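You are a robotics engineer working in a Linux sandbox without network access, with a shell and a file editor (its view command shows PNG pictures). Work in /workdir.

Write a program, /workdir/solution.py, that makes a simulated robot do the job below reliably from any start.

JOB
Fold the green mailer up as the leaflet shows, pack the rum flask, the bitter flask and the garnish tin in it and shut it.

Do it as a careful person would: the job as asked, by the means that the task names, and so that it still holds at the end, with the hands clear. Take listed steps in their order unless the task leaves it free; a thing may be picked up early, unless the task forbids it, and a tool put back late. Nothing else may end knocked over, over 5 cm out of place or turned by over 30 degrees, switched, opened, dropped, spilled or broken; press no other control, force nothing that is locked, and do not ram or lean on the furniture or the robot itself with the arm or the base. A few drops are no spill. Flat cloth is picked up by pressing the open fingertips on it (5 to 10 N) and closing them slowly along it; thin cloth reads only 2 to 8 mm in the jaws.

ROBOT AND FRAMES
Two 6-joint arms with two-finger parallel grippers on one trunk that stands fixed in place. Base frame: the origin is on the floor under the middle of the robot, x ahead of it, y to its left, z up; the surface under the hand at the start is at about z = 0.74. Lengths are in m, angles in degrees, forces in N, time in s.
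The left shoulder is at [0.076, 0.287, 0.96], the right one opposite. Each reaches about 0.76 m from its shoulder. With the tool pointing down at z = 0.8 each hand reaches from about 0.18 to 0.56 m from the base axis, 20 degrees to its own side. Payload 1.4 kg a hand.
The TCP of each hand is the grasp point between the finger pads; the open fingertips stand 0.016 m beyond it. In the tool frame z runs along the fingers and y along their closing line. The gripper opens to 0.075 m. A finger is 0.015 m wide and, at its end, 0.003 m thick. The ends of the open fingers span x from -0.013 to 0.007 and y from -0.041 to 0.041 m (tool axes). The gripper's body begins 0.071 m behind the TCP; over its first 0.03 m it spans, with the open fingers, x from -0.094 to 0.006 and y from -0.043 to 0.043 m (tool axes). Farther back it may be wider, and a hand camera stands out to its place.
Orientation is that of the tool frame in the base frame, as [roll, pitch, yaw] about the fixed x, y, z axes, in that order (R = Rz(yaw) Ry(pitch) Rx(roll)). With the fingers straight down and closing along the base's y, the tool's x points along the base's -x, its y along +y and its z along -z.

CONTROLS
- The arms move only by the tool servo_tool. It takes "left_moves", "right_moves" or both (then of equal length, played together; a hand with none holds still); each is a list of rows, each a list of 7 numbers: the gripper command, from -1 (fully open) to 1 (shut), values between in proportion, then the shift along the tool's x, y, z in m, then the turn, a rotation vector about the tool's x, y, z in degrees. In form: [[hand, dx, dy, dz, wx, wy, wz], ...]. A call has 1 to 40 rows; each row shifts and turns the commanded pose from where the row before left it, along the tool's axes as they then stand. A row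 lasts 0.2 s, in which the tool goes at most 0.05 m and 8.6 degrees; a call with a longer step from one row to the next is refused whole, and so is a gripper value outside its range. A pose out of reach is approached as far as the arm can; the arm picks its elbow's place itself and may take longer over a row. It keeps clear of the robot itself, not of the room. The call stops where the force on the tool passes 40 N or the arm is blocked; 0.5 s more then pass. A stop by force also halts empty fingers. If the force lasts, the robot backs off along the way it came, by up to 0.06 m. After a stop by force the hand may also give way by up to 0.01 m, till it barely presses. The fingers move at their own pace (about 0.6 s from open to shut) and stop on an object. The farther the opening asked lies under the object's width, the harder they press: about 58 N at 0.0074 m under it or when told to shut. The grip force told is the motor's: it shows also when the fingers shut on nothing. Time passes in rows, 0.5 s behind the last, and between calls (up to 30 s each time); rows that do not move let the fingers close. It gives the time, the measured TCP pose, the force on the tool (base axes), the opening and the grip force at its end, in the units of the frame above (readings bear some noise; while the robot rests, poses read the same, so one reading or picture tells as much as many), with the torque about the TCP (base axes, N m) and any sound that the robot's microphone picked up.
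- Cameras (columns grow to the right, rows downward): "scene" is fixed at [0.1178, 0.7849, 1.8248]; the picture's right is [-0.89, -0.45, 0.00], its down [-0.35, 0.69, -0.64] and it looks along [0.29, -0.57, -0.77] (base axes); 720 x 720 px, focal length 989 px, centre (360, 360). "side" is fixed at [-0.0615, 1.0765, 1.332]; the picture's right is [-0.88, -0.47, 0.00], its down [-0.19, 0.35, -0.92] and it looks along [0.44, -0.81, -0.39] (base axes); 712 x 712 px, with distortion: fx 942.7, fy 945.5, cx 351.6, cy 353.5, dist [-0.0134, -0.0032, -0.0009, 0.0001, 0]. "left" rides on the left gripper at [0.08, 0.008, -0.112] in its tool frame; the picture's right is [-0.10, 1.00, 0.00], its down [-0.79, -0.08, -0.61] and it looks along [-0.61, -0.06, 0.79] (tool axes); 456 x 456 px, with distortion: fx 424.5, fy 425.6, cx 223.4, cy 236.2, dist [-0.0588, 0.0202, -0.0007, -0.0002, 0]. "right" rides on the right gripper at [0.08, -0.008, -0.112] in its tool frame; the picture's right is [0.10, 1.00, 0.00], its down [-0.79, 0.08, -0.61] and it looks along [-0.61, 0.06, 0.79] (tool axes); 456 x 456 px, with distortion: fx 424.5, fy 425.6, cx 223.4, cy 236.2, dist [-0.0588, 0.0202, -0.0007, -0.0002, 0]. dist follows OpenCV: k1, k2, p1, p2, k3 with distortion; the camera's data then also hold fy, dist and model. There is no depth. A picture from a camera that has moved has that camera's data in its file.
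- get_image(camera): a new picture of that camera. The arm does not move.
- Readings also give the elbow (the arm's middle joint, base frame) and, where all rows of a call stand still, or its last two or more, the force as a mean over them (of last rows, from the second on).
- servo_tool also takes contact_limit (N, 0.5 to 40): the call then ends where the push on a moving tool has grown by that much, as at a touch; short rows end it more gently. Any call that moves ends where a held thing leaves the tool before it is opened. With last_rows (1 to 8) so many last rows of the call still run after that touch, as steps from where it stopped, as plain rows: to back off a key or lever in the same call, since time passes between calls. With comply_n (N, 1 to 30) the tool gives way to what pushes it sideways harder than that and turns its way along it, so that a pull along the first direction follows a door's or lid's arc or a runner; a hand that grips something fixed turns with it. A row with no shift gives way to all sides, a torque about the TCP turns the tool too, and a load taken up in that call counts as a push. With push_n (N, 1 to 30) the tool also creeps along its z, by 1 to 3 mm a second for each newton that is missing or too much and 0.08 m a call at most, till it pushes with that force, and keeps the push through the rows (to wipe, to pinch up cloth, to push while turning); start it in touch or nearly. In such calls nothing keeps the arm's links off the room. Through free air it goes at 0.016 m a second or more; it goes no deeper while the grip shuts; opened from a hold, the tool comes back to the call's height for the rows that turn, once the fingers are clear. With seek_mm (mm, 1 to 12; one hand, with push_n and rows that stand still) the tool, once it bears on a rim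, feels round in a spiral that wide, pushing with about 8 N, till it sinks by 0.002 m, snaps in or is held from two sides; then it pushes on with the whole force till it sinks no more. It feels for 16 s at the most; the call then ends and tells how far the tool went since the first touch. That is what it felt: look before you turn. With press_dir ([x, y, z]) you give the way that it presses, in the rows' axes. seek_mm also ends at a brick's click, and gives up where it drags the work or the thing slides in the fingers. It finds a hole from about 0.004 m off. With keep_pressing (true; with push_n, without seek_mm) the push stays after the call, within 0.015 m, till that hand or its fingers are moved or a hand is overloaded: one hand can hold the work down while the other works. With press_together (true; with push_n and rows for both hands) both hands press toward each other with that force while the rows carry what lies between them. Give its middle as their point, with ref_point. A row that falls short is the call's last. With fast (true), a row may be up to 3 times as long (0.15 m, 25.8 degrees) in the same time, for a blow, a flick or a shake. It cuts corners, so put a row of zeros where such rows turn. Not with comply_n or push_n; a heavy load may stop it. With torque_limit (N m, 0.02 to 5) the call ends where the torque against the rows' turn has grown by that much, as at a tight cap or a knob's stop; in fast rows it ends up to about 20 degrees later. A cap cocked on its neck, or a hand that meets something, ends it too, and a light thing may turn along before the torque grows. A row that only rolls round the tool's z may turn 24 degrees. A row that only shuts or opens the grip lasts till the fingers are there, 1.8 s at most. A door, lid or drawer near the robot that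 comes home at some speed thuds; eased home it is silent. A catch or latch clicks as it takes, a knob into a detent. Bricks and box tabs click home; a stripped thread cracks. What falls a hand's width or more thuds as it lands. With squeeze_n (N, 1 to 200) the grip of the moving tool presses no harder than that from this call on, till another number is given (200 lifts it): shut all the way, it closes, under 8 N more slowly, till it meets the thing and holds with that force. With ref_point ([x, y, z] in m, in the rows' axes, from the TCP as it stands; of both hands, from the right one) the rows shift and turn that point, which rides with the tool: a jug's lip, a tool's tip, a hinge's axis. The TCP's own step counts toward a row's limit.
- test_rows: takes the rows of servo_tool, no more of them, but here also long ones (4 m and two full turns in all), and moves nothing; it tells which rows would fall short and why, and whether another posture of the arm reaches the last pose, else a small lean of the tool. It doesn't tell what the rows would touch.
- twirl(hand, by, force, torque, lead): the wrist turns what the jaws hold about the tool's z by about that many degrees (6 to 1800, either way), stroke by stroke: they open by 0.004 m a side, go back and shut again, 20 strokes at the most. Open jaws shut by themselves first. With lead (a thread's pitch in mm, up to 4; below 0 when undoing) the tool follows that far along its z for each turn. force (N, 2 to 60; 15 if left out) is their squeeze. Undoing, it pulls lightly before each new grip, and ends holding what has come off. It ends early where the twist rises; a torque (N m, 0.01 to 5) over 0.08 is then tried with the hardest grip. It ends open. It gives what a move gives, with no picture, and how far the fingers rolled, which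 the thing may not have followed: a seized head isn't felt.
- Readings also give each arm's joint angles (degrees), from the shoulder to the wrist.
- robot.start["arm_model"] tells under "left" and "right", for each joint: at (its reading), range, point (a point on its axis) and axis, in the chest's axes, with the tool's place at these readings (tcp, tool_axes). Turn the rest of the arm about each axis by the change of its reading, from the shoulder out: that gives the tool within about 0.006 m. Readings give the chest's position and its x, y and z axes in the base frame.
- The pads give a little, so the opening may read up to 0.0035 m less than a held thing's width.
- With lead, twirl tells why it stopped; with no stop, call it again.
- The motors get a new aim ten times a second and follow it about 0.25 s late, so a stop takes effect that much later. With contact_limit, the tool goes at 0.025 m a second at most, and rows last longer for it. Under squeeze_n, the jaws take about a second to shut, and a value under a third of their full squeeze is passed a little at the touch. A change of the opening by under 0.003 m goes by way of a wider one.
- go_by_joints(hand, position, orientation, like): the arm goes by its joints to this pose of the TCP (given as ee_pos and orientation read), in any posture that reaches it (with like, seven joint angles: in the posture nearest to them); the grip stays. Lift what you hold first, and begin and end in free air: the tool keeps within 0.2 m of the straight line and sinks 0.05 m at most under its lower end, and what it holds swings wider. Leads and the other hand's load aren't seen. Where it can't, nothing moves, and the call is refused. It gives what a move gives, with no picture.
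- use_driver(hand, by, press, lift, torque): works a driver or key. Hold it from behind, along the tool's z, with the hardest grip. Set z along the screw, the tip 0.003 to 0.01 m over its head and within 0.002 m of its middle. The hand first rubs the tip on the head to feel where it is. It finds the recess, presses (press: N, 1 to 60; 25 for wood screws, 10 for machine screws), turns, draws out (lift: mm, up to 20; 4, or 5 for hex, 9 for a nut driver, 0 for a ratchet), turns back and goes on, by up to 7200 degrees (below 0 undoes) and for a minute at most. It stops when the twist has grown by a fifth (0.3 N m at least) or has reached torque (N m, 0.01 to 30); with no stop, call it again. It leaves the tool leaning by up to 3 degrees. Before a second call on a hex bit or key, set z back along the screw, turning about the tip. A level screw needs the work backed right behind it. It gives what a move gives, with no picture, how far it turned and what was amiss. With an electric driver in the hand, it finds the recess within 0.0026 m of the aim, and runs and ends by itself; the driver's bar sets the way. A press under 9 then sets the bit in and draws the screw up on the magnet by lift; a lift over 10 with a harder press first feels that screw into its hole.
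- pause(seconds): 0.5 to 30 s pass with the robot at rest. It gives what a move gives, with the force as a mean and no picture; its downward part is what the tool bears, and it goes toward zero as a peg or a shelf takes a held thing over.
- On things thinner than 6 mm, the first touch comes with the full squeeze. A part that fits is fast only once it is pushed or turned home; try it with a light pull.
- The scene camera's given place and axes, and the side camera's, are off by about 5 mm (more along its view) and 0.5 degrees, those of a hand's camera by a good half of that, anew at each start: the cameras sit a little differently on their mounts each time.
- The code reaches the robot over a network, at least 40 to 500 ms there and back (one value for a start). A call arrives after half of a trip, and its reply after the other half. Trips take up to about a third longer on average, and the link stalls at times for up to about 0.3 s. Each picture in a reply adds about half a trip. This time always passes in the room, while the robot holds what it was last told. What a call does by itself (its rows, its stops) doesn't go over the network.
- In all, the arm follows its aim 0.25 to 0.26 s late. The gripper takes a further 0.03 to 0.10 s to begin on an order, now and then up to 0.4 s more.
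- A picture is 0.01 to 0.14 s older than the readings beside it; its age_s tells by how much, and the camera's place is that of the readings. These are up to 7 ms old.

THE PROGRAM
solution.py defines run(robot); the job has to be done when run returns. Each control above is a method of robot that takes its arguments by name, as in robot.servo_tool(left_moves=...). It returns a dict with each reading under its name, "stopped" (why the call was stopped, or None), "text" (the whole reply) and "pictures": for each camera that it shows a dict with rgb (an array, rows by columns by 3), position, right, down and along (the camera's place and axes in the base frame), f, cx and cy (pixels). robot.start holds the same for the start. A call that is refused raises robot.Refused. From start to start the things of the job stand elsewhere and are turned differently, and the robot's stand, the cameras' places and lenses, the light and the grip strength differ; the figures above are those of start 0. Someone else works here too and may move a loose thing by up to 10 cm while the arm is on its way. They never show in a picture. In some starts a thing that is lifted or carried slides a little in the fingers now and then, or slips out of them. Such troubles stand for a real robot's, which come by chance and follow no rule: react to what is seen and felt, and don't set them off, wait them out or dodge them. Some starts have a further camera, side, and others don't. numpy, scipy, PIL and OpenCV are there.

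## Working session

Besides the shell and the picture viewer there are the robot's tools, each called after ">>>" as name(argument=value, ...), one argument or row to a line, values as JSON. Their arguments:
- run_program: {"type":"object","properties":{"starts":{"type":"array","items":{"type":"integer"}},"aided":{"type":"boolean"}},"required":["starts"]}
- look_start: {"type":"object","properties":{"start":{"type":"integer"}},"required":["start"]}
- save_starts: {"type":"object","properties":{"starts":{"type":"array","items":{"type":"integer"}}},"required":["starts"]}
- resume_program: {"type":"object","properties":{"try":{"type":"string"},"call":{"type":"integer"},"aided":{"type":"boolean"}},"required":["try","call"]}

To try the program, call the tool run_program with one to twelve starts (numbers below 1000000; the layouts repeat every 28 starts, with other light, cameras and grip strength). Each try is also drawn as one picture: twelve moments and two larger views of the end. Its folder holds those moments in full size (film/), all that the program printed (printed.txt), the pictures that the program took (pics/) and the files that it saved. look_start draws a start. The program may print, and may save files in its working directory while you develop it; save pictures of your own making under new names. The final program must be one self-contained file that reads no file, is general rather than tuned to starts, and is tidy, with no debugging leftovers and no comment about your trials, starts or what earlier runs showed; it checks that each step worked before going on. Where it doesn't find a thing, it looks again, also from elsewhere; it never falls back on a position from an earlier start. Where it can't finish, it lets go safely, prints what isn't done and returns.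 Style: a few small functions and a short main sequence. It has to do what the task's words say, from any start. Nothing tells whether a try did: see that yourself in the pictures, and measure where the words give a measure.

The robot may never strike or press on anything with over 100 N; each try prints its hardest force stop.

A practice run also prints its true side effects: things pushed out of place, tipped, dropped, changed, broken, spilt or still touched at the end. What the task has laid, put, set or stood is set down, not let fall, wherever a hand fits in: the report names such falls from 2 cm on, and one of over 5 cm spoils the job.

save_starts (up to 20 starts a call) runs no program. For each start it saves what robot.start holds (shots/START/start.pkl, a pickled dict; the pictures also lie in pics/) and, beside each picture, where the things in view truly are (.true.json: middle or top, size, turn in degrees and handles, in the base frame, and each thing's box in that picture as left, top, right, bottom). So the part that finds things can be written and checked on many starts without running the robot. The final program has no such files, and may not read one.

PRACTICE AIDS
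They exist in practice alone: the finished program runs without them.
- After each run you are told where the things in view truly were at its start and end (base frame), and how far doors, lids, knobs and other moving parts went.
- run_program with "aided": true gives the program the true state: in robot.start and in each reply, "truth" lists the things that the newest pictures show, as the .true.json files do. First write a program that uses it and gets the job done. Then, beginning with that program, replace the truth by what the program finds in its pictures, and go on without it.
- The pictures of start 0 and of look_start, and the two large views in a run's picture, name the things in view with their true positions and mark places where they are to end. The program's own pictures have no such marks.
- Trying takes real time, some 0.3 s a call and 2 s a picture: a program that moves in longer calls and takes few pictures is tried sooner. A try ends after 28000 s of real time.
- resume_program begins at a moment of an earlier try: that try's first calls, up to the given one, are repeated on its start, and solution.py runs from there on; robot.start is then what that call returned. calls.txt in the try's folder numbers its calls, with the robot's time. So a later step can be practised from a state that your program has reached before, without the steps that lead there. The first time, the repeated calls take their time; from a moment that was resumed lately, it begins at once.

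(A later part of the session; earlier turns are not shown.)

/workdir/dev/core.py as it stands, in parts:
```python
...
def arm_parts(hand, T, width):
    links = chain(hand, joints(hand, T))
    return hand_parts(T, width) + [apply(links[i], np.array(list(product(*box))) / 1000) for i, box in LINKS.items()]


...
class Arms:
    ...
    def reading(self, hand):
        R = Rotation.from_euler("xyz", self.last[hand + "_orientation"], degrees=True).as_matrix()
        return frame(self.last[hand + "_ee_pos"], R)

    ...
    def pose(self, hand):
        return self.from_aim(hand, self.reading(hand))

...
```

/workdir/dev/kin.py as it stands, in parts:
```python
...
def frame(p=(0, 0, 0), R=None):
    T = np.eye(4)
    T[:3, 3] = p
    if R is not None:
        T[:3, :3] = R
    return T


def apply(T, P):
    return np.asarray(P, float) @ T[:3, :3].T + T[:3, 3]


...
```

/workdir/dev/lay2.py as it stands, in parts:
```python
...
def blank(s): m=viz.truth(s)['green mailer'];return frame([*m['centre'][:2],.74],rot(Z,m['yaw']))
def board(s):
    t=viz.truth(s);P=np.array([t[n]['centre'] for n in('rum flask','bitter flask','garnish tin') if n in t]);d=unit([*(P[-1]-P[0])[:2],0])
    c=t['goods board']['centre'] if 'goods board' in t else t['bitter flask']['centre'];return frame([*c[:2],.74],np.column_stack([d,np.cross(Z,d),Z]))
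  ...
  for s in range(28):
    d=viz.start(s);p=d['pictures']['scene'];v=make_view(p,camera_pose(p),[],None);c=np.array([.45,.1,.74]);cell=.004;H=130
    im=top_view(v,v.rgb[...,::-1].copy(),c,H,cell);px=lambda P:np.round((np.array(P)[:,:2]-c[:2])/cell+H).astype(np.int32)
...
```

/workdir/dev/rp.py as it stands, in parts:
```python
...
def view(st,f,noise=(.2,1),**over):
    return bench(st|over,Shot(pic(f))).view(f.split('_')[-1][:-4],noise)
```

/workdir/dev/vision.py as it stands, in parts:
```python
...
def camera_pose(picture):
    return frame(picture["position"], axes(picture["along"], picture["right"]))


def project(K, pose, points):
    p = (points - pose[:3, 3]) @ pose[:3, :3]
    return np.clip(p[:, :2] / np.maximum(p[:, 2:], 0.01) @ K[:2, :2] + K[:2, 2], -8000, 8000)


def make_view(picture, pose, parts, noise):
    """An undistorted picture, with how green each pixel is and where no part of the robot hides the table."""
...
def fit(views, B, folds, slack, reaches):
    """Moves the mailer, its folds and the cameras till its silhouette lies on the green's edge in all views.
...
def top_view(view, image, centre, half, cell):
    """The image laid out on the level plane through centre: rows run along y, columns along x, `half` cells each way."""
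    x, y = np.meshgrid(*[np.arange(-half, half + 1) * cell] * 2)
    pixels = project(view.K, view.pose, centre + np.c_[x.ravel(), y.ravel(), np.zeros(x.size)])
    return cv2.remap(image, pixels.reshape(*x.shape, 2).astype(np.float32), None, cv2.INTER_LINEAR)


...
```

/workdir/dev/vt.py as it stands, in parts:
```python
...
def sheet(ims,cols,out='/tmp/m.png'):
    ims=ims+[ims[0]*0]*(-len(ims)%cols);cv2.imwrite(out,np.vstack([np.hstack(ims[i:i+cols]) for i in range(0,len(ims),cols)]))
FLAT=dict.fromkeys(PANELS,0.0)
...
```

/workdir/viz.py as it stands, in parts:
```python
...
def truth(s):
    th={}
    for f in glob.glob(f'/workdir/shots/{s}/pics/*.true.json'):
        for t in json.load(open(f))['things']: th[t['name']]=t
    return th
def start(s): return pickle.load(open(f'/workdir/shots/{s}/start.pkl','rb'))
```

View /workdir/runs/057_start26/film.png

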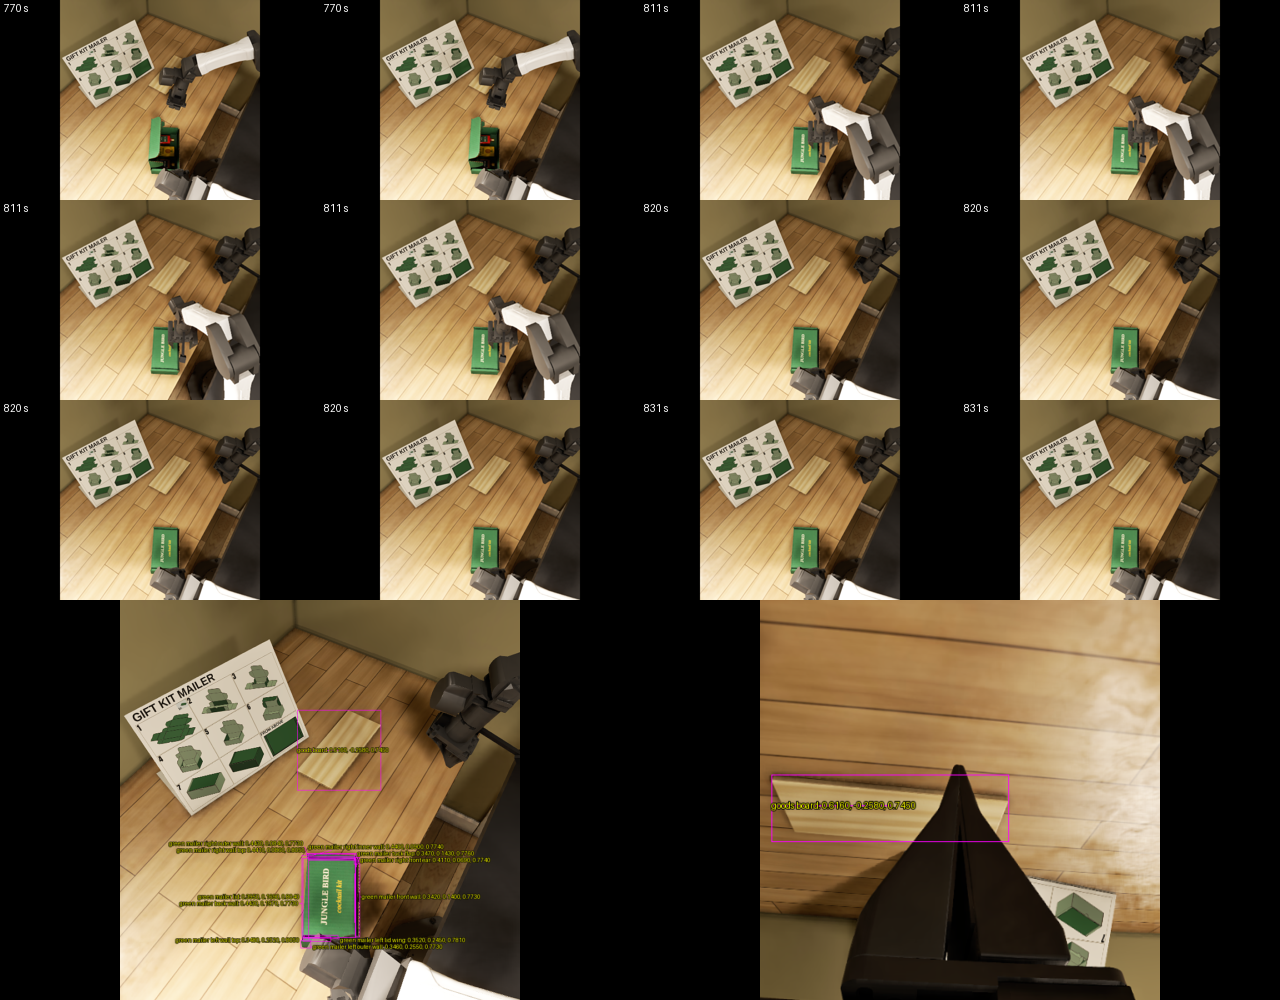

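View /workdir/start0/pics/000_scene.png

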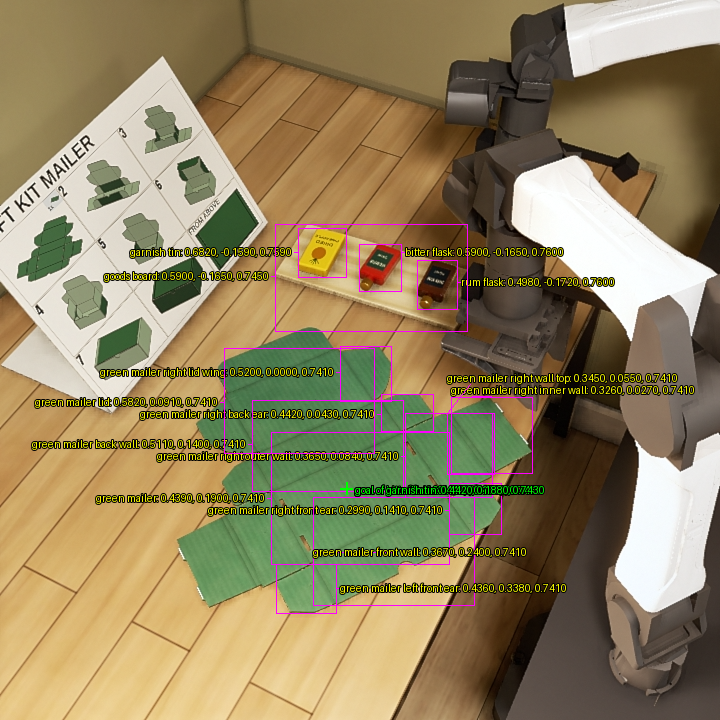

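```bash
cd /workdir; sed -n '/^class Arms/,$p' dev_aided/core.py | head -70; cat dev_aided/aid.py | sed -n '/def snap/,$p' | head -50; cat dev/shape.py
```

```text
class Arms:
    """Both arms: keeps the commanded poses and corrects them by each arm's measured joint offsets."""

    def __init__(self, robot):
        self.robot, self.last = robot, robot.start
        self.offsets = {h: np.zeros(6) for h in SIDE}
        self.sink = {h: 0.0 for h in SIDE}
        self.aim = {h: self.reading(h) for h in SIDE}
        self.spot = {h: Spot(self.aim[h], 0) for h in SIDE}
        self.grip = {h: min(75.0, self.width(h)) if self.last[h + "_finger_force"] < 5 else 0.0 for h in SIDE}

    def reading(self, hand):
        R = Rotation.from_euler("xyz", self.last[hand + "_orientation"], degrees=True).as_matrix()
        return frame(self.last[hand + "_ee_pos"], R)

    def width(self, hand):
        return self.last[hand + "_gripper_width"] * 1000

    def to_aim(self, hand, T, load=np.zeros(6)):
        T = eased(hand, frame(Z * self.sink[hand]) @ T)
        if margin(hand, T) < 0:
            raise Trouble("the %s arm cannot reach a pose %s %s" % (hand, T[:3, 3].round(3), joints(hand, T)))
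        q = joints(hand, T)
        return forward(hand, q - self.offsets[hand] + np.degrees(jacobian(hand, q, T[:3, 3]).T @ load / STIFFNESS))

    def from_aim(self, hand, T):
        return frame(-Z * self.sink[hand]) @ forward(hand, joints(hand, T) + self.offsets[hand])

    def pose(self, hand):
        return self.from_aim(hand, self.reading(hand))

    def tip(self, hand, B):
        return apply(np.linalg.inv(B) @ self.pose(hand), TIP) * 1000

    def move(self, paths, step=30, turn=8.0, settle=0, **options):
        """Plays paths {hand: [(pose, opening), ...]} together, at most step mm and turn degrees a row."""
        rows = {h: [] for h in paths}
        for stage in zip(*paths.values()):
            goals = {h: (self.to_aim(h, s.pose, s.load), s.width) for h, s in zip(paths, stage)}
            self.spot.update(zip(paths, stage))
            steps = {h: (T[:3, 3] - self.aim[h][:3, 3], turn_of(self.aim[h][:3, :3].T @ T[:3, :3]))
                     for h, (T, _) in goals.items()}
            n = 1 + int(max(max(np.linalg.norm(d) * 1000 / step, np.linalg.norm(w) / turn) for d, w in steps.values()))
            for h, (d, w) in steps.items():
                R, (T, width) = self.aim[h][:3, :3], goals[h]
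                for opening in np.linspace(self.grip[h], width, n + 1)[1:]:
                    rows[h].append([float(v) for v in (np.clip(1 - opening / 37.5, -1, 1), *(R.T @ d / n), *(w / n))])
                    R = R @ Rotation.from_rotvec(w / n, degrees=True).as_matrix()
                self.aim[h], self.grip[h] = T, width
        for h in rows:
            rows[h] += [[rows[h][-1][0]] + [0.0] * 6] * settle
        for i in range(0, len(rows[h]), 40):
            self.last = self.robot.servo_tool(**{h + "_moves": rows[h][i:i + 40] for h in rows}, **options)
            if self.last["stopped"] or "short by" in self.last["text"]:
                print('STOP', self.last["stopped"], [l for l in self.last["text"].split('\n') if 'short by' in l])
                self.aim.update({h: self.reading(h) for h in (SIDE if self.last["stopped"] else rows)})
                return False
        return True

    def travel(self, goals, **options):
        """Goes through free air to goals {hand: (pose, opening)}, by the joints."""
        ends = {h: (joints(h, self.from_aim(h, self.aim[h])), joints(h, eased(h, T))) for h, (T, *_) in goals.items()}
        for h, (T, *_) in goals.items():
            self.to_aim(h, T)
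        n = 1 + int(max(abs(b - a).max() for a, b in ends.values()) / 5)
        return self.move({h: [Spot(forward(h, a + (b - a) * t), goals[h][1]) for t in np.linspace(0, 1, n + 1)[1:]]
                          for h, (a, b) in ends.items()}, step=48, turn=8.4, **options)

    def jaws(self, hand, width, rows=3, **options):
        return self.move({hand: [self.spot[hand]._replace(width=width)]}, settle=rows, **options)
def snap(A,c='side'):
    if not dry(A.robot): A.last['truth']=list({t['name']:t for t in A.last['truth']+A.robot.get_image(camera=c)['truth']}.values())
import numpy as np
from kin import *
def box(x,y,z,s=.008):
    g=[np.linspace(a,b,max(2,int(abs(b-a)/s)+2)) for a,b in (x,y,z)]
    P=np.stack(np.meshgrid(*g,indexing='ij'),-1).reshape(-1,3)
    lo,hi=P.min(0),P.max(0); return P[((P==lo)|(P==hi)).any(1)]
def cyl(a,b,r,s=.012):
    a,b=np.array(a,float),np.array(b,float);z=unit(b-a);R=axes(z,X if abs(z[0])<.9 else Y)
    t=np.linspace(0,2*np.pi,max(6,int(6.3*r/s)),endpoint=False);c=np.c_[np.cos(t),np.sin(t),0*t]@R.T
    return np.vstack([a+(b-a)*u+c*r for u in np.linspace(0,1,max(2,int(np.linalg.norm(b-a)/s)+1))]+[a+c*r/2,b+c*r/2])
D=[0,11,23,34,45,55,62];WID=[10,24,35,45,60,79,95];TH=np.interp(D,[0,20,40,62],[2,5,11,20])
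def fingers(w):
    P=[]
    for d in np.arange(0,62.1,3.1):
        wd,th=np.interp(d,D,WID),np.interp(d,D,TH)
        for x in np.linspace(7-wd,7,max(3,int(wd/6))):
            for s in(-1,1): P+=[(x,s*w*500,16-d),(x,s*(w*500+th),16-d)]
    return np.array(P)/1000
def body(h):
    s=SIDE[h]
    return np.vstack([box((-.088,.006),(-.043,.043),(-.046,-.071)),cyl((-.044,0,-.071),(-.044,0,-.195),.03),cyl((-.014,0,-.125),(.08,.008*s,-.125),.006),box((.066,.098),(.008*s-.014,.008*s+.014),(-.104,-.135))])
BODY={h:body(h) for h in SIDE}
def links(h,q):
    F=chain(h,q)
    return np.vstack([apply(F[3],cyl((0,0,-.074),(.085,0,-.074),.03)),apply(F[3],cyl((0,-.035,0),(0,.035,0),.032)),apply(F[3],cyl((.06,0,-.074),(.03,0,0),.025)),apply(F[2],cyl((0,0,.06),(.245,0,.06),.03,.02)),apply(F[2],cyl((0,-.04,0),(0,.04,0),.045,.02)),apply(F[1],cyl((0,0,0),(0,0,.264),.035,.02))])
```

```bash
cd /workdir; for r in 041 042 043 044 045 046 047; do echo == $r $(wc -l < runs/${r}_start26/printed.txt); done; cat runs/047_start26/printed.txt | cut -c1-170 | head -120
```

```text
== 041 18
== 042 16
== 043 33
== 044 1
== 045 16
== 046 35
== 047 17
resume left [0.7 0.6 0.7]
resume right [ 6.3 11.9 10.9]
#234 tipped l[-265 -10 13] F[3 -2 1] w0.0 r[48 -54 49] F[-4 3 -0] w2.5 fr=86.3 louter=0.5 ltop=0.7 linner=0.4 box[0 1 12|-1 7 0]
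#236 under l[-210 -9 11] F[1 -2 2] w0.0 r[44 -56 39] F[-2 2 9] w2.5 fr=87.0 louter=10.5 ltop=6.3 linner=5.7 box[0 2 -0|0 0 0]
#237 up45 l[-178 -7 77] F[-4 3 -2] w0.0 louter=40.4 ltop=9.3 linner=8.5 bk=None lid=None lwing=1.0 lbkE=None lfrE=88.9 box[-0 2 -0|0 0 0]
#238 up100 l[-84 -9 108] F[-4 4 -1] w0.0 louter=90.4 ltop=12.1 linner=10.3 bk=None lid=None lwing=1.0 lbkE=None lfrE=90.2 box[0 2 -0|0 0 0]
#240 roll125 l[-96 -0 92] F[-0 -2 3] w62.2 louter=90.4 ltop=27.1 linner=12.4 bk=None fr=87.0 box[0 2 -0|0 0 0]
#241 roll178 l[-73 1 55] F[-1 2 1] w70.5 louter=90.4 ltop=74.6 linner=10.5 bk=None fr=87.0 box[0 2 -0|0 -0 0]
#242 roll225 l[-76 -0 20] F[-1 1 2] w55.5 louter=90.4 ltop=98.7 linner=31.1 bk=None fr=87.0 box[0 2 -0|0 -0 0]
#243 roll250 l[-87 -1 13] F[-0 0 0] w30.0 louter=90.3 ltop=98.6 linner=58.8 bk=None fr=87.1 box[0 2 -0|0 0 0]
#245 squeezed l[-96 -3 16] F[-1 -1 -4] w8.7 louter=89.9 ltop=72.4 linner=107.8 bk=None fr=87.1 box[-1 1 -0|1 0 1]
#247 free louter=89.7 ltop=77.7 linner=101.5 box[-1 1 -0|0 -0 1]
#249 on l[-93 -11 71] F[1 1 1] w0.1 louter=89.6 ltop=78.2 linner=101.0 box[-1 1 -0|0 -0 1]
  HEARD heard: click, click
#250 pressed l[-94 -15 65] F[-1 -2 12] w0.1 louter=89.6 ltop=83.6 linner=95.7 box[-1 1 -0|0 -0 1]
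#253 free louter=89.6 ltop=83.6 linner=None bk=86.9 fr=87.1 box[-1 1 -0|0 0 1]
#258 let go fr=None bk=None box[-1 1 -0|-0 -0 0]
```

```bash
cd /workdir; cat > dev/t.py <<'E'
from lay2 import *
ims=[]
for s in (0,1,3,5,8,10,13,15,18,19,22,27):
    d=viz.start(s);p=d['pictures']['scene'];v=make_view(p,camera_pose(p),[],None);b=board(s)[:3,3]
    u=project(v.K,v.pose,b[None])[0].astype(int);im=cv2.copyMakeBorder(v.rgb[...,::-1],200,200,200,200,0)[u[1]+200-110:u[1]+200+110,u[0]+200-110:u[0]+200+110]
    im=cv2.resize(im,(330,330),interpolation=cv2.INTER_CUBIC);cv2.putText(im,str(s),(3,15),0,.5,(255,255,255),2);ims.append(im)
sheet(ims,4)
E
python3 dev/t.py; ls runs/052_start26/pics | head -80 | tr '\n' ' '
```

```text
339_side.json 339_side.png 347_side.json 347_side.png 348_scene.json 348_scene.png 349_right.json 349_right.png 360_side.json 360_side.png 361_right.json 361_right.png 373_side.json 373_side.png 374_right.json 374_right.png 386_side.json 386_side.png 387_scene.json 387_scene.png 402_side.json 402_side.png 408_side.json 408_side.png 421_side.json 421_side.png 426_side.json 426_side.png 433_side.json 433_side.png 439_side.json 439_side.png 454_side.json 454_side.png 456_side.json 456_side.png 468_side.json 468_side.png 469_scene.json 469_scene.png 
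```

View /tmp/m.png

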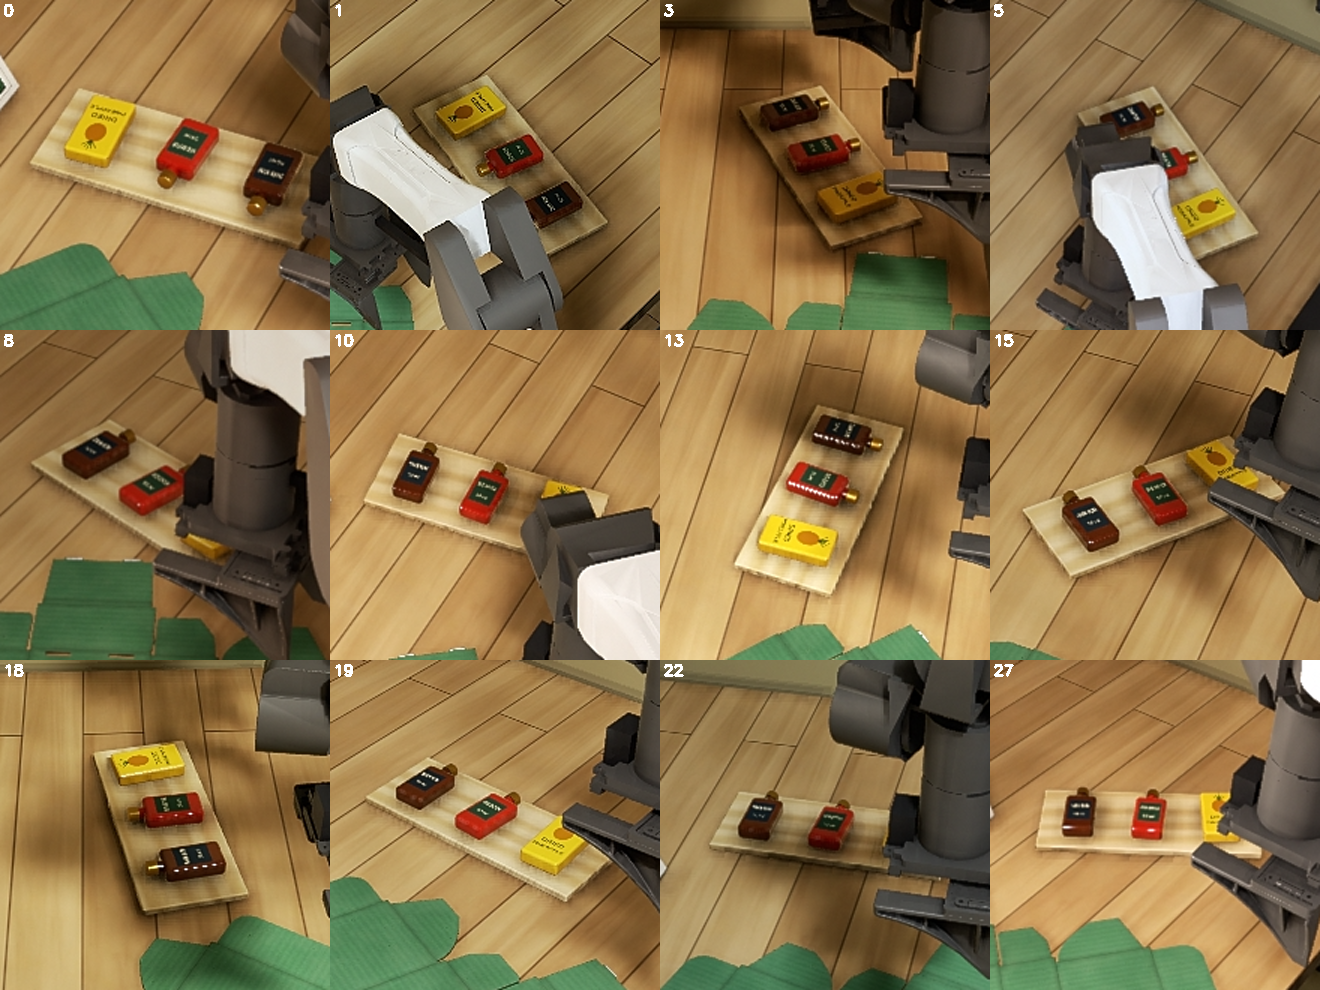

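```bash
cd /workdir; cat > dev/t.py <<'E'
from lay2 import *
S={n:[] for n in('rum flask','bitter flask','garnish tin')}
for s in range(28):
    d=viz.start(s);t=viz.truth(s);parts=sum([arm_parts(h,reading(d,h),75) for h in SIDE],[]);B=blank(s)
    p=d['pictures']['scene'];v=make_view(p,camera_pose(p),parts,(.5,5));v=v._replace(pose=fit([v],B,FLAT,{'place':.01,'yaw':.01},(20,12,8,5,3,3)).poses[0])
    for n in S:
        if n not in t: continue
        I=frame((*t[n]['centre'][:2],.75+t[n]['size'][2]),rot(Z,t[n]['yaw']));x,y=np.meshgrid(np.arange(-60,61),np.arange(-60,61))
        u=project(v.K,v.pose,apply(I,np.c_[x.ravel(),y.ravel(),0*x.ravel()]/1000)).reshape(121,121,2).astype(np.float32)
        if cv2.remap(v.clear,u,None,0).min()>0: S[n].append(np.log(cv2.remap(v.rgb,u,None,1).astype(float)+6))
ims=[];np.set_printoptions(precision=2,suppress=True)
for n,a in S.items():
    m=np.median(a,0);print(n,len(a));im=cv2.resize((np.exp(m)-6)[...,::-1].astype(np.uint8),None,fx=4,fy=4,interpolation=0);im[::40,::4]=255;im[::4,::40]=255;ims.append(im)
    for k,(x,y) in dict(body=(0,-37),side=(17,-10),label=(0,-8),lab2=(9,-22),cap=(0,38),pine=(0,12),board=(45,0),b2=(-40,-30)).items(): print('  ',k,(np.exp(m[y+59:y+62,x+59:x+62].mean((0,1)))-6).round())
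sheet(ims,3)
E
python3 dev/t.py
```

```text
rum flask 11
   body [80. 29.  7.]
   side [59. 33. 20.]
   label [20. 26. 25.]
   lab2 [25. 29. 27.]
   cap [99. 63. 11.]
   pine [58. 31. 17.]
   board [183. 155.  92.]
   b2 [146. 123.  78.]
bitter flask 7
   body [174.  36.  14.]
   side [154.  53.  28.]
   label [34. 52. 28.]
   lab2 [44. 50. 27.]
   cap [113.  73.  14.]
   pine [115.  39.  19.]
   board [147. 113.  61.]
   b2 [189. 157. 101.]
garnish tin 10
   body [216. 183.  30.]
   side [221. 189.  28.]
   label [180. 147.  34.]
   lab2 [180. 146.  22.]
   cap [201. 165.  25.]
   pine [179. 103.   9.]
   board [169. 134.  83.]
   b2 [182. 146.  81.]
```

View /tmp/m.png

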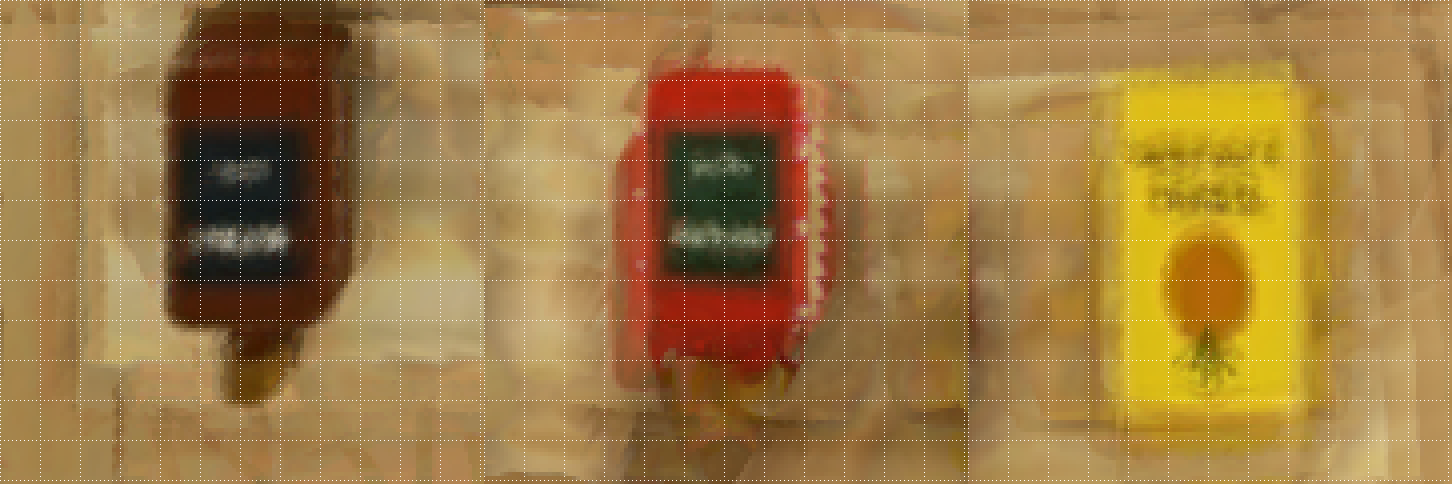

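```bash
cd /workdir; cat > dev/goods.py <<'E'
from vision import *

BOARD, WOOD = 0.75, (185, 145, 90)


def flask(body, label):
    return [((105, 68, 12), (-8, 8), (24, 44), (3, 17)), (body, (-20, 20), (-43, 24), (2, 19)), (label, (-15, 15), (-27, 10), (20, 20))]


GOODS = {"rum flask": flask((75, 29, 8), (28, 32, 30)), "bitter flask": flask((172, 34, 14), (42, 56, 34)),
         "garnish tin": [((210, 176, 26), (-23, 23), (-42, 42), (1, 18)), ((179, 103, 9), (-9, 9), (-1, 23), (18, 18))]}
WIDTH = {"rum flask": 42, "bitter flask": 42, "garnish tin": 48}


def tones(rgb):
    """Brightness, redness and yellowness, on scales that a change of light only shifts."""
    return np.log(np.float32(rgb) + 6) @ np.float32([(0, 2, 0), (0.7, -2, 1.5), (0, 0, -1.5)])


def match(view, name, I, reach, cell, yaws):
    """How well (1 at best) and where that good's likeness fits the view, within reach of I and at these turns."""
    top, eye, n = I[:3, 3] + 0.02 * Z, view.pose[:3, 3], int(0.056 / cell)
    half = int(reach / cell)
    seen, clear = (top_view(view, image, top, half + n, cell) for image in (tones(view.rgb), view.clear))
    seen[clear == 0] = np.median(seen[clear > 0], axis=0) if clear.any() else 0
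    found = []
    for yaw in yaws:
        turned, likeness = I @ frame(R=rot(Z, yaw)), np.full((2 * n + 1, 2 * n + 1, 3), WOOD, np.uint8)
        for colour, *box in GOODS[name]:
            rays = apply(turned, np.array(list(product(*box))) / 1000) - eye
            shadow = (eye + rays * (top[2] - eye[2]) / rays[:, 2:] - top)[:, :2] / cell + n
            cv2.fillConvexPoly(likeness, cv2.convexHull(np.int32(np.round(shadow * 8))), colour, shift=3)
        likeness = cv2.GaussianBlur(tones(likeness), (0, 0), 0.7)
        strength = cv2.matchTemplate(seen, likeness, cv2.TM_CCOEFF) / (likeness.var((0, 1)).sum() * (2 * n + 1) ** 2)
        score = cv2.matchTemplate(seen, likeness, cv2.TM_CCOEFF_NORMED) - 0.5 * np.maximum(abs(strength - 1) - 0.25, 0)
        _, best, _, spot = cv2.minMaxLoc(score)
        found.append((best, frame([*(np.array(spot) - half) * cell, 0]) @ turned))
    return max(found, key=lambda f: f[0])


def spot_good(view, name, near, reach):
    """The frame of that good within reach of the point `near`, at its height; None if the view does not show it."""
    I = match(view, name, frame(near), reach, 0.004, range(0, 360, 15))[1]
    I = match(view, name, I, 0.012, 0.002, [*range(-16, 17, 4), *range(164, 197, 4)])[1]
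    score, I = match(view, name, I, 0.004, 0.001, np.arange(-4, 5.0))
    print('spot', name, round(score, 2), I[:3, 3].round(3))  #D
    return I if score > 0.7 else None
E
cat > dev/t.py <<'E'
from lay2 import *
from goods import *
import goods
sc=[]
goods.print=lambda *a:sc.append(a[2])
for s in range(28):
    d=viz.start(s);t=viz.truth(s);parts=sum([arm_parts(h,reading(d,h),75) for h in SIDE],[]);B=blank(s)
    p=d['pictures']['scene'];v=make_view(p,camera_pose(p),parts,(.5,5));v=v._replace(pose=fit([v],B,FLAT,{'place':.01,'yaw':.01},(20,12,8,5,3,3)).poses[0]);o=[]
    t0=time.time()
    for n in GOODS:
        I=spot_good(v,n,(.55,-.15,.75),.38)
        if n not in t: o.append('%s - %.2f'%(n[0],sc[-1]));continue
        T=frame((*t[n]['centre'][:2],.75),rot(Z,t[n]['yaw']));u=project(v.K,v.pose,apply(T,np.array(list(product((-20,0,20),(-40,-20,0,20,40),(20,))))/1000)).astype(int).clip(0,719);vis=v.clear[u[:,1],u[:,0]].mean()
        o.append('%s v%.1f %.2f %-16s'%(n[0],vis,sc[-1],'' if I is None else '%.0f %.0f %.0f'%tuple(gap(T,I)[[3,4,2]])))
    print('%2d'%s,*o,'%.1fs'%(time.time()-t0))
E
python3 dev/t.py
```

```text
 0 r v1.0 0.78 -2 -1 2          b v1.0 0.84 -1 -20 -179      g v1.0 0.91 -1 -3 1          1.7s
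 1 r v0.4 0.43                  b v0.6 0.45                  g v0.8 0.71 1 -2 -3          1.7s
 2 r v0.0 0.10                  b v0.0 0.15                  g v0.1 0.18                  1.9s
 3 r v1.0 0.59                  b v1.0 0.70 -0 -0 2          g v0.8 0.51                  1.9s
 4 r v0.1 0.31                  b v0.0 0.07                  g v0.2 0.15                  1.8s
 5 r v0.2 0.01                  b v0.3 0.01                  g v0.4 0.35                  1.8s
 6 r v0.9 0.68                  b v1.0 0.77 4 -16 -174       g v1.0 0.86 3 2 2            1.8s
 7 r v1.0 0.79 1 -2 1           b v0.0 0.54                  g v0.0 0.15                  1.9s
 8 r v1.0 0.83 -1 1 4           b v0.9 0.78 -5 0 12          g v0.0 0.10                  1.7s
 9 r v0.7 0.72 91 0 -8          b v1.0 0.69                  g v1.0 0.88 -2 1 -3          1.7s
10 r v1.0 0.83 -1 -1 3          b v1.0 0.85 -1 0 1           g v0.0 0.10                  1.7s
11 r v1.0 0.64                  b v1.0 0.74 0 4 0            g v1.0 0.84 1 4 0            1.9s
12 r v1.0 0.59                  b v1.0 0.65                  g v1.0 0.71 -0 2 1           2.2s
13 r v1.0 0.65                  b v1.0 0.68                  g v1.0 0.88 0 -2 1           1.8s
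14 r v0.0 0.08                  b v0.3 0.06                  g v1.0 0.86 2 -0 -1          1.8s
15 r v1.0 0.72 94 -2 -6         b v1.0 0.81 3 -1 -2          g v0.3 0.21                  1.7s
16 r v0.0 0.06                  b v0.0 0.03                  g v0.0 0.16                  1.8s
17 r v1.0 0.84 -1 -1 0          b v1.0 0.82 -1 1 1           g v1.0 0.84 -3 0 2           1.7s
18 r v1.0 0.70                  b v1.0 0.76 -1 -2 3          g v1.0 0.79 -1 -4 -2         1.7s
19 r v1.0 0.84 -2 -0 3          b v1.0 0.86 -3 1 4           g v0.8 0.79 -1 -7 3          1.8s
20 r v0.5 0.49                  b v0.7 0.67                  g v0.9 0.66                  1.8s
21 r v1.0 0.82 2 2 1            b v0.4 0.58                  g v0.0 0.34                  2.0s
22 r v1.0 0.82 2 -1 2           b v1.0 0.79 1 -1 5           g v0.0 0.01                  1.9s
23 r v0.7 0.47                  b v0.1 0.24                  g v0.0 0.19                  2.2s
24 r v0.8 0.57                  b v0.0 0.33                  g v0.0 0.08                  1.7s
25 r v0.2 0.74 90 0 -8          b v0.9 0.83 -2 -0 -2         g v1.0 0.85 -1 -0 -1         1.9s
26 r v1.0 0.81 -1 3 -2          b v1.0 0.85 -2 2 -1          g v1.0 0.91 0 1 2            1.8s
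27 r v1.0 0.82 3 -1 1           b v1.0 0.80 3 -1 1           g v0.3 0.15                  1.7s
```

```bash
cd /workdir; python3 - <<'E'
s=open('dev/goods.py').read()
a=s.index('def tones');b=s.index('def spot_good')
s=s[:a]+'''def tones(rgb):
    """Brightness, redness and yellowness, on scales that a change of light only shifts."""
    return np.log(np.float32(rgb) + 12) @ np.float32([(0, 2, 0), (KB, -2, KY), (0, 0, -KY)])
KB,KY=.5,1.2

def match(view, name, I, reach, cell, yaws):
    """How well (1 at best) and where that good's likeness fits the view, within reach of I and at these turns."""
    top, eye, n, half = I[:3, 3] + 0.02 * Z, view.pose[:3, 3], int(0.064 / cell), int(reach / cell)
    seen, clear = (top_view(view, image, top, half + n, cell) for image in (tones(view.rgb), view.clear))
    seen = (seen - np.median(seen[clear >= clear.max()], axis=0)) * clear[..., None]
    found = []
    for yaw in yaws:
        turned, likeness = I @ frame(R=rot(Z, yaw)), np.full((2 * n + 1, 2 * n + 1, 3), WOOD, np.uint8)
        for colour, *box in GOODS[name]:
            rays = apply(turned, np.array(list(product(*box))) / 1000) - eye
            shadow = (eye + rays * (top[2] - eye[2]) / rays[:, 2:] - top)[:, :2] / cell + n
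            cv2.fillConvexPoly(likeness, cv2.convexHull(np.int32(np.round(shadow * 8))), colour, shift=3)
        around = cv2.dilate(np.float32((likeness != WOOD).any(2)), np.ones((3, 3)), iterations=round(0.008 / cell))
        likeness = cv2.GaussianBlur(tones(likeness) - tones(WOOD), (0, 0), 0.7)
        misfit = cv2.matchTemplate((seen ** 2).sum(2), around, cv2.TM_CCORR) - 2 * cv2.matchTemplate(seen, likeness, cv2.TM_CCORR)
        _, best, _, spot = cv2.minMaxLoc(-misfit / (likeness ** 2).sum())
        found.append((best, frame([*(np.array(spot) - half) * cell, 0]) @ turned))
    return max(found, key=lambda f: f[0])


'''+s[b:].replace('0.7 else','0.3 else').replace('*range(164, 197, 4)])[1]','*range(164, 197, 4)])[1]').replace("I, 0.012, 0.002","I, 0.026, 0.002")
open('dev/goods.py','w').write(s)
E
python3 dev/t.py
```

```text
 0 r v1.0 0.70 -2 -2 2          b v1.0 0.78 -1 -3 1          g v1.0 0.88 -1 -3 0          1.7s
 1 r v0.4 0.12                  b v0.6 0.43 1 -1 0           g v0.8 0.64 1 -2 -3          1.3s
 2 r v0.0 0.11                  b v0.0 0.06                  g v0.1 0.08                  1.2s
 3 r v1.0 0.43 0 -21 -176       b v1.0 0.68 -0 -18 -174      g v0.8 0.57 -2 -4 -5         1.7s
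 4 r v0.1 0.12                  b v0.0 0.19                  g v0.2 0.17                  1.5s
 5 r v0.2 0.07                  b v0.3 0.06                  g v0.4 0.33 14 13 50         1.2s
 6 r v0.9 0.64 3 0 4            b v1.0 0.73 3 1 5            g v1.0 0.83 4 2 2            1.2s
 7 r v1.0 0.69 -1 -3 -3         b v0.0 0.49 -93 -10 5        g v0.0 0.06                  1.6s
 8 r v1.0 0.71 -2 1 3           b v0.9 0.73 -6 1 12          g v0.0 0.05                  1.3s
 9 r v0.7 0.46 -2 1 -9          b v1.0 0.66 -4 -17 174       g v1.0 0.85 -3 -1 0          1.3s
10 r v1.0 0.75 -1 -1 3          b v1.0 0.78 -1 0 1           g v0.0 0.03                  1.2s
11 r v1.0 0.61 2 2 0            b v1.0 0.79 1 4 -1           g v1.0 0.83 1 4 -1           1.2s
12 r v1.0 0.49 -4 3 -1          b v1.0 0.71 -5 4 -3          g v1.0 0.81 -3 3 -2          1.2s
13 r v1.0 0.45 -2 -2 0          b v1.0 0.66 -2 -1 1          g v1.0 0.88 -1 -2 0          1.2s
14 r v0.0 0.11                  b v0.3 0.06                  g v1.0 0.85 2 -1 -1          1.2s
15 r v1.0 0.76 3 -0 0           b v1.0 0.79 5 -1 -4          g v0.3 0.24                  1.2s
16 r v0.0 0.15                  b v0.0 0.10                  g v0.0 0.04                  1.7s
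17 r v1.0 0.74 -1 -0 0          b v1.0 0.76 -1 1 1           g v1.0 0.80 -2 1 4           1.6s
18 r v1.0 0.63 -1 -2 -1         b v1.0 0.77 1 -2 -1          g v1.0 0.75 -1 -4 -2         1.5s
19 r v1.0 0.75 -3 1 3           b v1.0 0.80 -4 2 4           g v0.8 0.68 -2 0 3           1.6s
20 r v0.5 0.49 -18 -16 98       b v0.7 0.73 -3 1 0           g v0.9 0.80 -2 -1 -1         1.4s
21 r v1.0 0.75 1 3 4            b v0.4 0.53 -91 -4 8         g v0.0 0.04                  1.7s
22 r v1.0 0.73 2 0 2            b v1.0 0.74 -0 1 5           g v0.0 0.04                  1.3s
23 r v0.7 0.47 -3 -16 180       b v0.1 0.10                  g v0.0 0.06                  1.3s
24 r v0.8 0.49 -0 -0 0          b v0.0 0.30 -93 -6 2         g v0.0 0.04                  1.6s
25 r v0.2 0.04                  b v0.9 0.77 -2 -0 -2         g v1.0 0.87 -2 -0 -1         1.7s
26 r v1.0 0.70 -2 4 -2          b v1.0 0.80 -3 2 0           g v1.0 0.88 -1 1 2           1.8s
27 r v1.0 0.73 3 -1 1           b v1.0 0.77 3 -1 2           g v0.3 0.18                  1.8s
```

```bash
cd /workdir; cat > dev/t2.py <<'E'
from lay2 import *
from goods import *
ims=[]
for s,n in ((3,'rum flask'),(3,'bitter flask'),(9,'bitter flask'),(12,'rum flask'),(13,'rum flask'),(8,'bitter flask')):
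    d=viz.start(s);t=viz.truth(s);parts=sum([arm_parts(h,reading(d,h),75) for h in SIDE],[]);B=blank(s)
    p=d['pictures']['scene'];v=make_view(p,camera_pose(p),parts,(.5,5));v=v._replace(pose=fit([v],B,FLAT,{'place':.01,'yaw':.01},(20,12,8,5,3,3)).poses[0])
    c=np.array([*t[n]['centre'][:2],.77]);print(t[n]['yaw']);im=top_view(v,v.rgb,c,110,.0007);T=tones(im);T-=np.median(T,(0,1))
    ims.append(np.vstack([im[...,::-1]]+[np.dstack([np.clip(128+T[...,i]*70,0,255).astype(np.uint8)]*3) for i in range(3)]))
sheet(ims,6)
E
python3 dev/t2.py
```

```text
114.0
110.0
24.0
105.0
81.0
161.0
```

View /tmp/m.png

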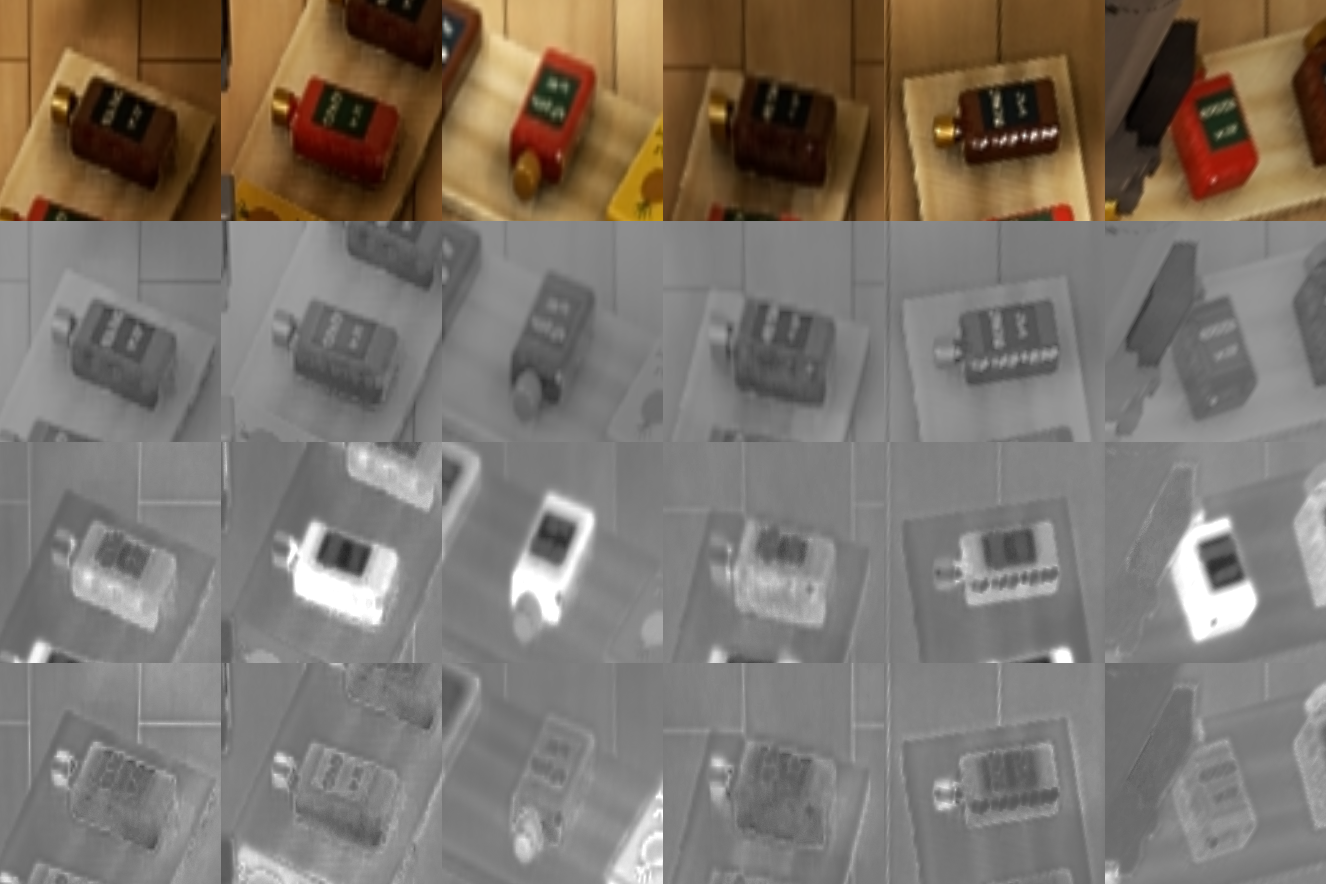

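```bash
cd /workdir; cat > dev/goods.py <<'E'
from vision import *

BOARD, WOOD = 0.75, (185, 145, 90)
Good = namedtuple("Good", "width cap place likeness parts")
BODY, LABEL = ((-20, 20), (-33, 33), (2, 19)), ((-15, 15), (-18, 18), (20, 20))
GOODS = {"rum flask": Good(42, 20, -55, 0.35, [((70, 27, 10), BODY), ((34, 36, 32), LABEL)]),
         "bitter flask": Good(42, 20, 55, 0.6, [((172, 34, 14), BODY), ((46, 58, 36), LABEL)]),
         "garnish tin": Good(48, 0, 0, 0.6, [((205, 168, 24), ((-23, 23), (-42, 42), (1, 18)))])}


def tones(rgb):
    """Brightness, redness and yellowness, on scales that a change of light only shifts."""
    return np.log(np.float32(rgb) + 12) @ np.float32([(0, 2, 0), (0.5, -2, 1.2), (0, 0, -1.2)])


def corners(box):
    return np.array(list(product(*box))) / 1000


def match(view, good, I, reach, cell, yaws):
    """How well (1 at best) and where the good's likeness fits the view, within reach of I and at these turns."""
    top, eye, n, half = I[:3, 3] + 0.02 * Z, view.pose[:3, 3], int(0.064 / cell), int(reach / cell)
    seen, clear = (top_view(view, image, top, half + n, cell) for image in (tones(view.rgb), view.clear))
    seen = (seen - np.median(seen[clear >= clear.max()], axis=0)) * clear[..., None]
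    found = []
    for yaw in yaws:
        turned, likeness = I @ frame(R=rot(Z, yaw)), np.full((2 * n + 1, 2 * n + 1, 3), WOOD, np.uint8)
        for colour, box in good.parts:
            rays = apply(turned, corners(box)) - eye
            shadow = (eye + rays * (top[2] - eye[2]) / rays[:, 2:] - top)[:, :2] / cell + n
            cv2.fillConvexPoly(likeness, cv2.convexHull(np.int32(np.round(shadow * 8))), colour, shift=3)
        around = cv2.dilate(np.float32((likeness != WOOD).any(2)), np.ones((3, 3)), iterations=round(0.008 / cell))
        likeness = cv2.GaussianBlur(tones(likeness) - tones(WOOD), (0, 0), 0.7)
        misfit = cv2.matchTemplate((seen ** 2).sum(2), around, cv2.TM_CCORR) - 2 * cv2.matchTemplate(seen, likeness, cv2.TM_CCORR)
        _, best, _, spot = cv2.minMaxLoc(-misfit / (likeness ** 2).sum())
        found.append((best, frame([*(np.array(spot) - half) * cell, 0]) @ turned))
    return max(found, key=lambda f: f[0])


def yellowness(view, I):
    """How yellow the view is where a flask at I would have its cap."""
    points = apply(I, corners((range(-6, 7, 3), range(41, 54, 3), (14,))))
    pixels = np.float32(project(view.K, view.pose, points))[None]
    return cv2.remap(tones(view.rgb)[..., 2], pixels, None, cv2.INTER_LINEAR).mean()


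def spot_good(view, good, near, reach):
    """The frame of the good's body, +y toward any cap, on the level of `near` and within reach of it; or None."""
    I = match(view, good, frame(near), reach, 0.004, range(0, 180, 15))[1]
    I = match(view, good, I, 0.012, 0.002, range(-16, 17, 4))[1]
    score, I = match(view, good, I, 0.004, 0.001, range(-3, 4))
    print('spot', good.place, round(score, 2), I[:3, 3].round(3), round(yellowness(view, I) - yellowness(view, I @ frame(R=rot(Z, 180))), 2))  #D
    return max(I, I @ frame(R=rot(Z, 180)), key=lambda F: yellowness(view, F)) if score > good.likeness else None
E
cat > dev/t.py <<'E'
from lay2 import *
from goods import *
import goods
sc=[]
goods.print=lambda *a:sc.append(a)
for s in range(28):
    d=viz.start(s);t=viz.truth(s);parts=sum([arm_parts(h,reading(d,h),75) for h in SIDE],[]);B=blank(s)
    p=d['pictures']['scene'];v=make_view(p,camera_pose(p),parts,(.5,5));v=v._replace(pose=fit([v],B,FLAT,{'place':.01,'yaw':.01},(20,12,8,5,3,3)).poses[0]);o=[]
    t0=time.time()
    for n,g in GOODS.items():
        I=spot_good(v,g,(.55,-.15,.75),.38)
        T=frame((*t[n]['centre'][:2],.75),rot(Z,t[n]['yaw']));u=project(v.K,v.pose,apply(T,np.array(list(product((-20,0,20),(-40,-20,0,20,40),(20,))))/1000)).astype(int).clip(0,719);vis=v.clear[u[:,1],u[:,0]].mean()
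        o.append('%s v%.1f %.2f %-18s'%(n[0],vis,sc[-1][2],'' if I is None else '%.0f %.0f %.0f'%tuple(gap(T,I@frame((0,g.cap/2000,0)))[[3,4,2]])+' c%.2f'%abs(sc[-1][4])))
    if any(' c' in x for x in o): print('%2d'%s,*o)
E
python3 dev/t.py
```

```text
 0 r v1.0 0.64 -2 0 2 c0.50       b v1.0 0.79 -1 -1 2 c0.84      g v1.0 0.86 -1 -4 0 c1.00     
 1 r v0.4 0.27                    b v0.6 0.43                    g v0.8 0.61 2 -3 -6 c0.67     
 3 r v1.0 0.52 0 -2 -1 c0.02      b v1.0 0.70 -1 1 1 c0.27       g v0.8 0.56                   
 6 r v0.9 0.55 2 1 4 c0.66        b v1.0 0.72 3 2 4 c0.73        g v1.0 0.81 4 2 2 c0.84       
 7 r v1.0 0.70 0 -1 -1 c0.41      b v0.0 0.50                    g v0.0 0.04                   
 8 r v1.0 0.70 -3 2 6 c0.24       b v0.9 0.76 -5 2 10 c0.09      g v0.0 0.05                   
 9 r v0.7 0.48 -3 3 -5 c0.79      b v1.0 0.67 -2 1 -4 c0.85      g v1.0 0.84 -3 -1 0 c0.90     
10 r v1.0 0.72 -2 1 2 c0.51       b v1.0 0.79 -1 1 1 c0.79       g v0.0 0.03                   
11 r v1.0 0.62 2 3 1 c0.49        b v1.0 0.80 1 4 -2 c0.50       g v1.0 0.81 1 4 -1 c0.11      
12 r v1.0 0.56 -3 4 -7 c0.15      b v1.0 0.72 -6 5 -1 c0.67      g v1.0 0.81 -3 3 178 c0.33    
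13 r v1.0 0.45 -3 -1 2 c0.28      b v1.0 0.67 -2 -1 1 c0.62      g v1.0 0.86 -1 -2 0 c0.16     
14 r v0.0 0.14                    b v0.3 0.06                    g v1.0 0.83 2 -1 -1 c0.75     
15 r v1.0 0.70 4 1 -4 c0.40       b v1.0 0.79 4 -0 -4 c0.49      g v0.3 0.25                   
17 r v1.0 0.71 -1 1 1 c0.67       b v1.0 0.78 -2 2 3 c0.57       g v1.0 0.79 -3 0 -177 c0.56   
18 r v1.0 0.63 -1 -1 -1 c0.72     b v1.0 0.77 0 -1 1 c0.70       g v1.0 0.74 -1 -4 -2 c0.41    
19 r v1.0 0.72 -3 2 3 c0.40       b v1.0 0.81 -4 3 4 c0.42       g v0.8 0.67 -2 0 -177 c1.63   
20 r v0.5 0.56 -3 0 -4 c0.10      b v0.7 0.77 -3 2 0 c0.63       g v0.9 0.79 -2 -1 179 c0.42   
21 r v1.0 0.71 1 3 1 c0.72        b v0.4 0.53                    g v0.0 0.04                   
22 r v1.0 0.70 0 2 5 c0.13        b v1.0 0.73 -0 2 5 c0.31       g v0.0 0.06                   
23 r v0.7 0.47 -3 2 0 c0.84       b v0.1 0.16                    g v0.0 0.06                   
24 r v0.8 0.42 -2 2 6 c0.56       b v0.0 0.25                    g v0.0 0.03                   
25 r v0.2 0.10                    b v0.9 0.76 -1 2 -3 c0.87      g v1.0 0.86 -2 -0 -1 c0.56    
26 r v1.0 0.72 -2 4 0 c0.44       b v1.0 0.81 -3 3 0 c0.60       g v1.0 0.86 -1 1 2 c0.08      
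27 r v1.0 0.70 3 0 1 c0.44        b v1.0 0.78 3 1 2 c0.64        g v0.3 0.18                   
```

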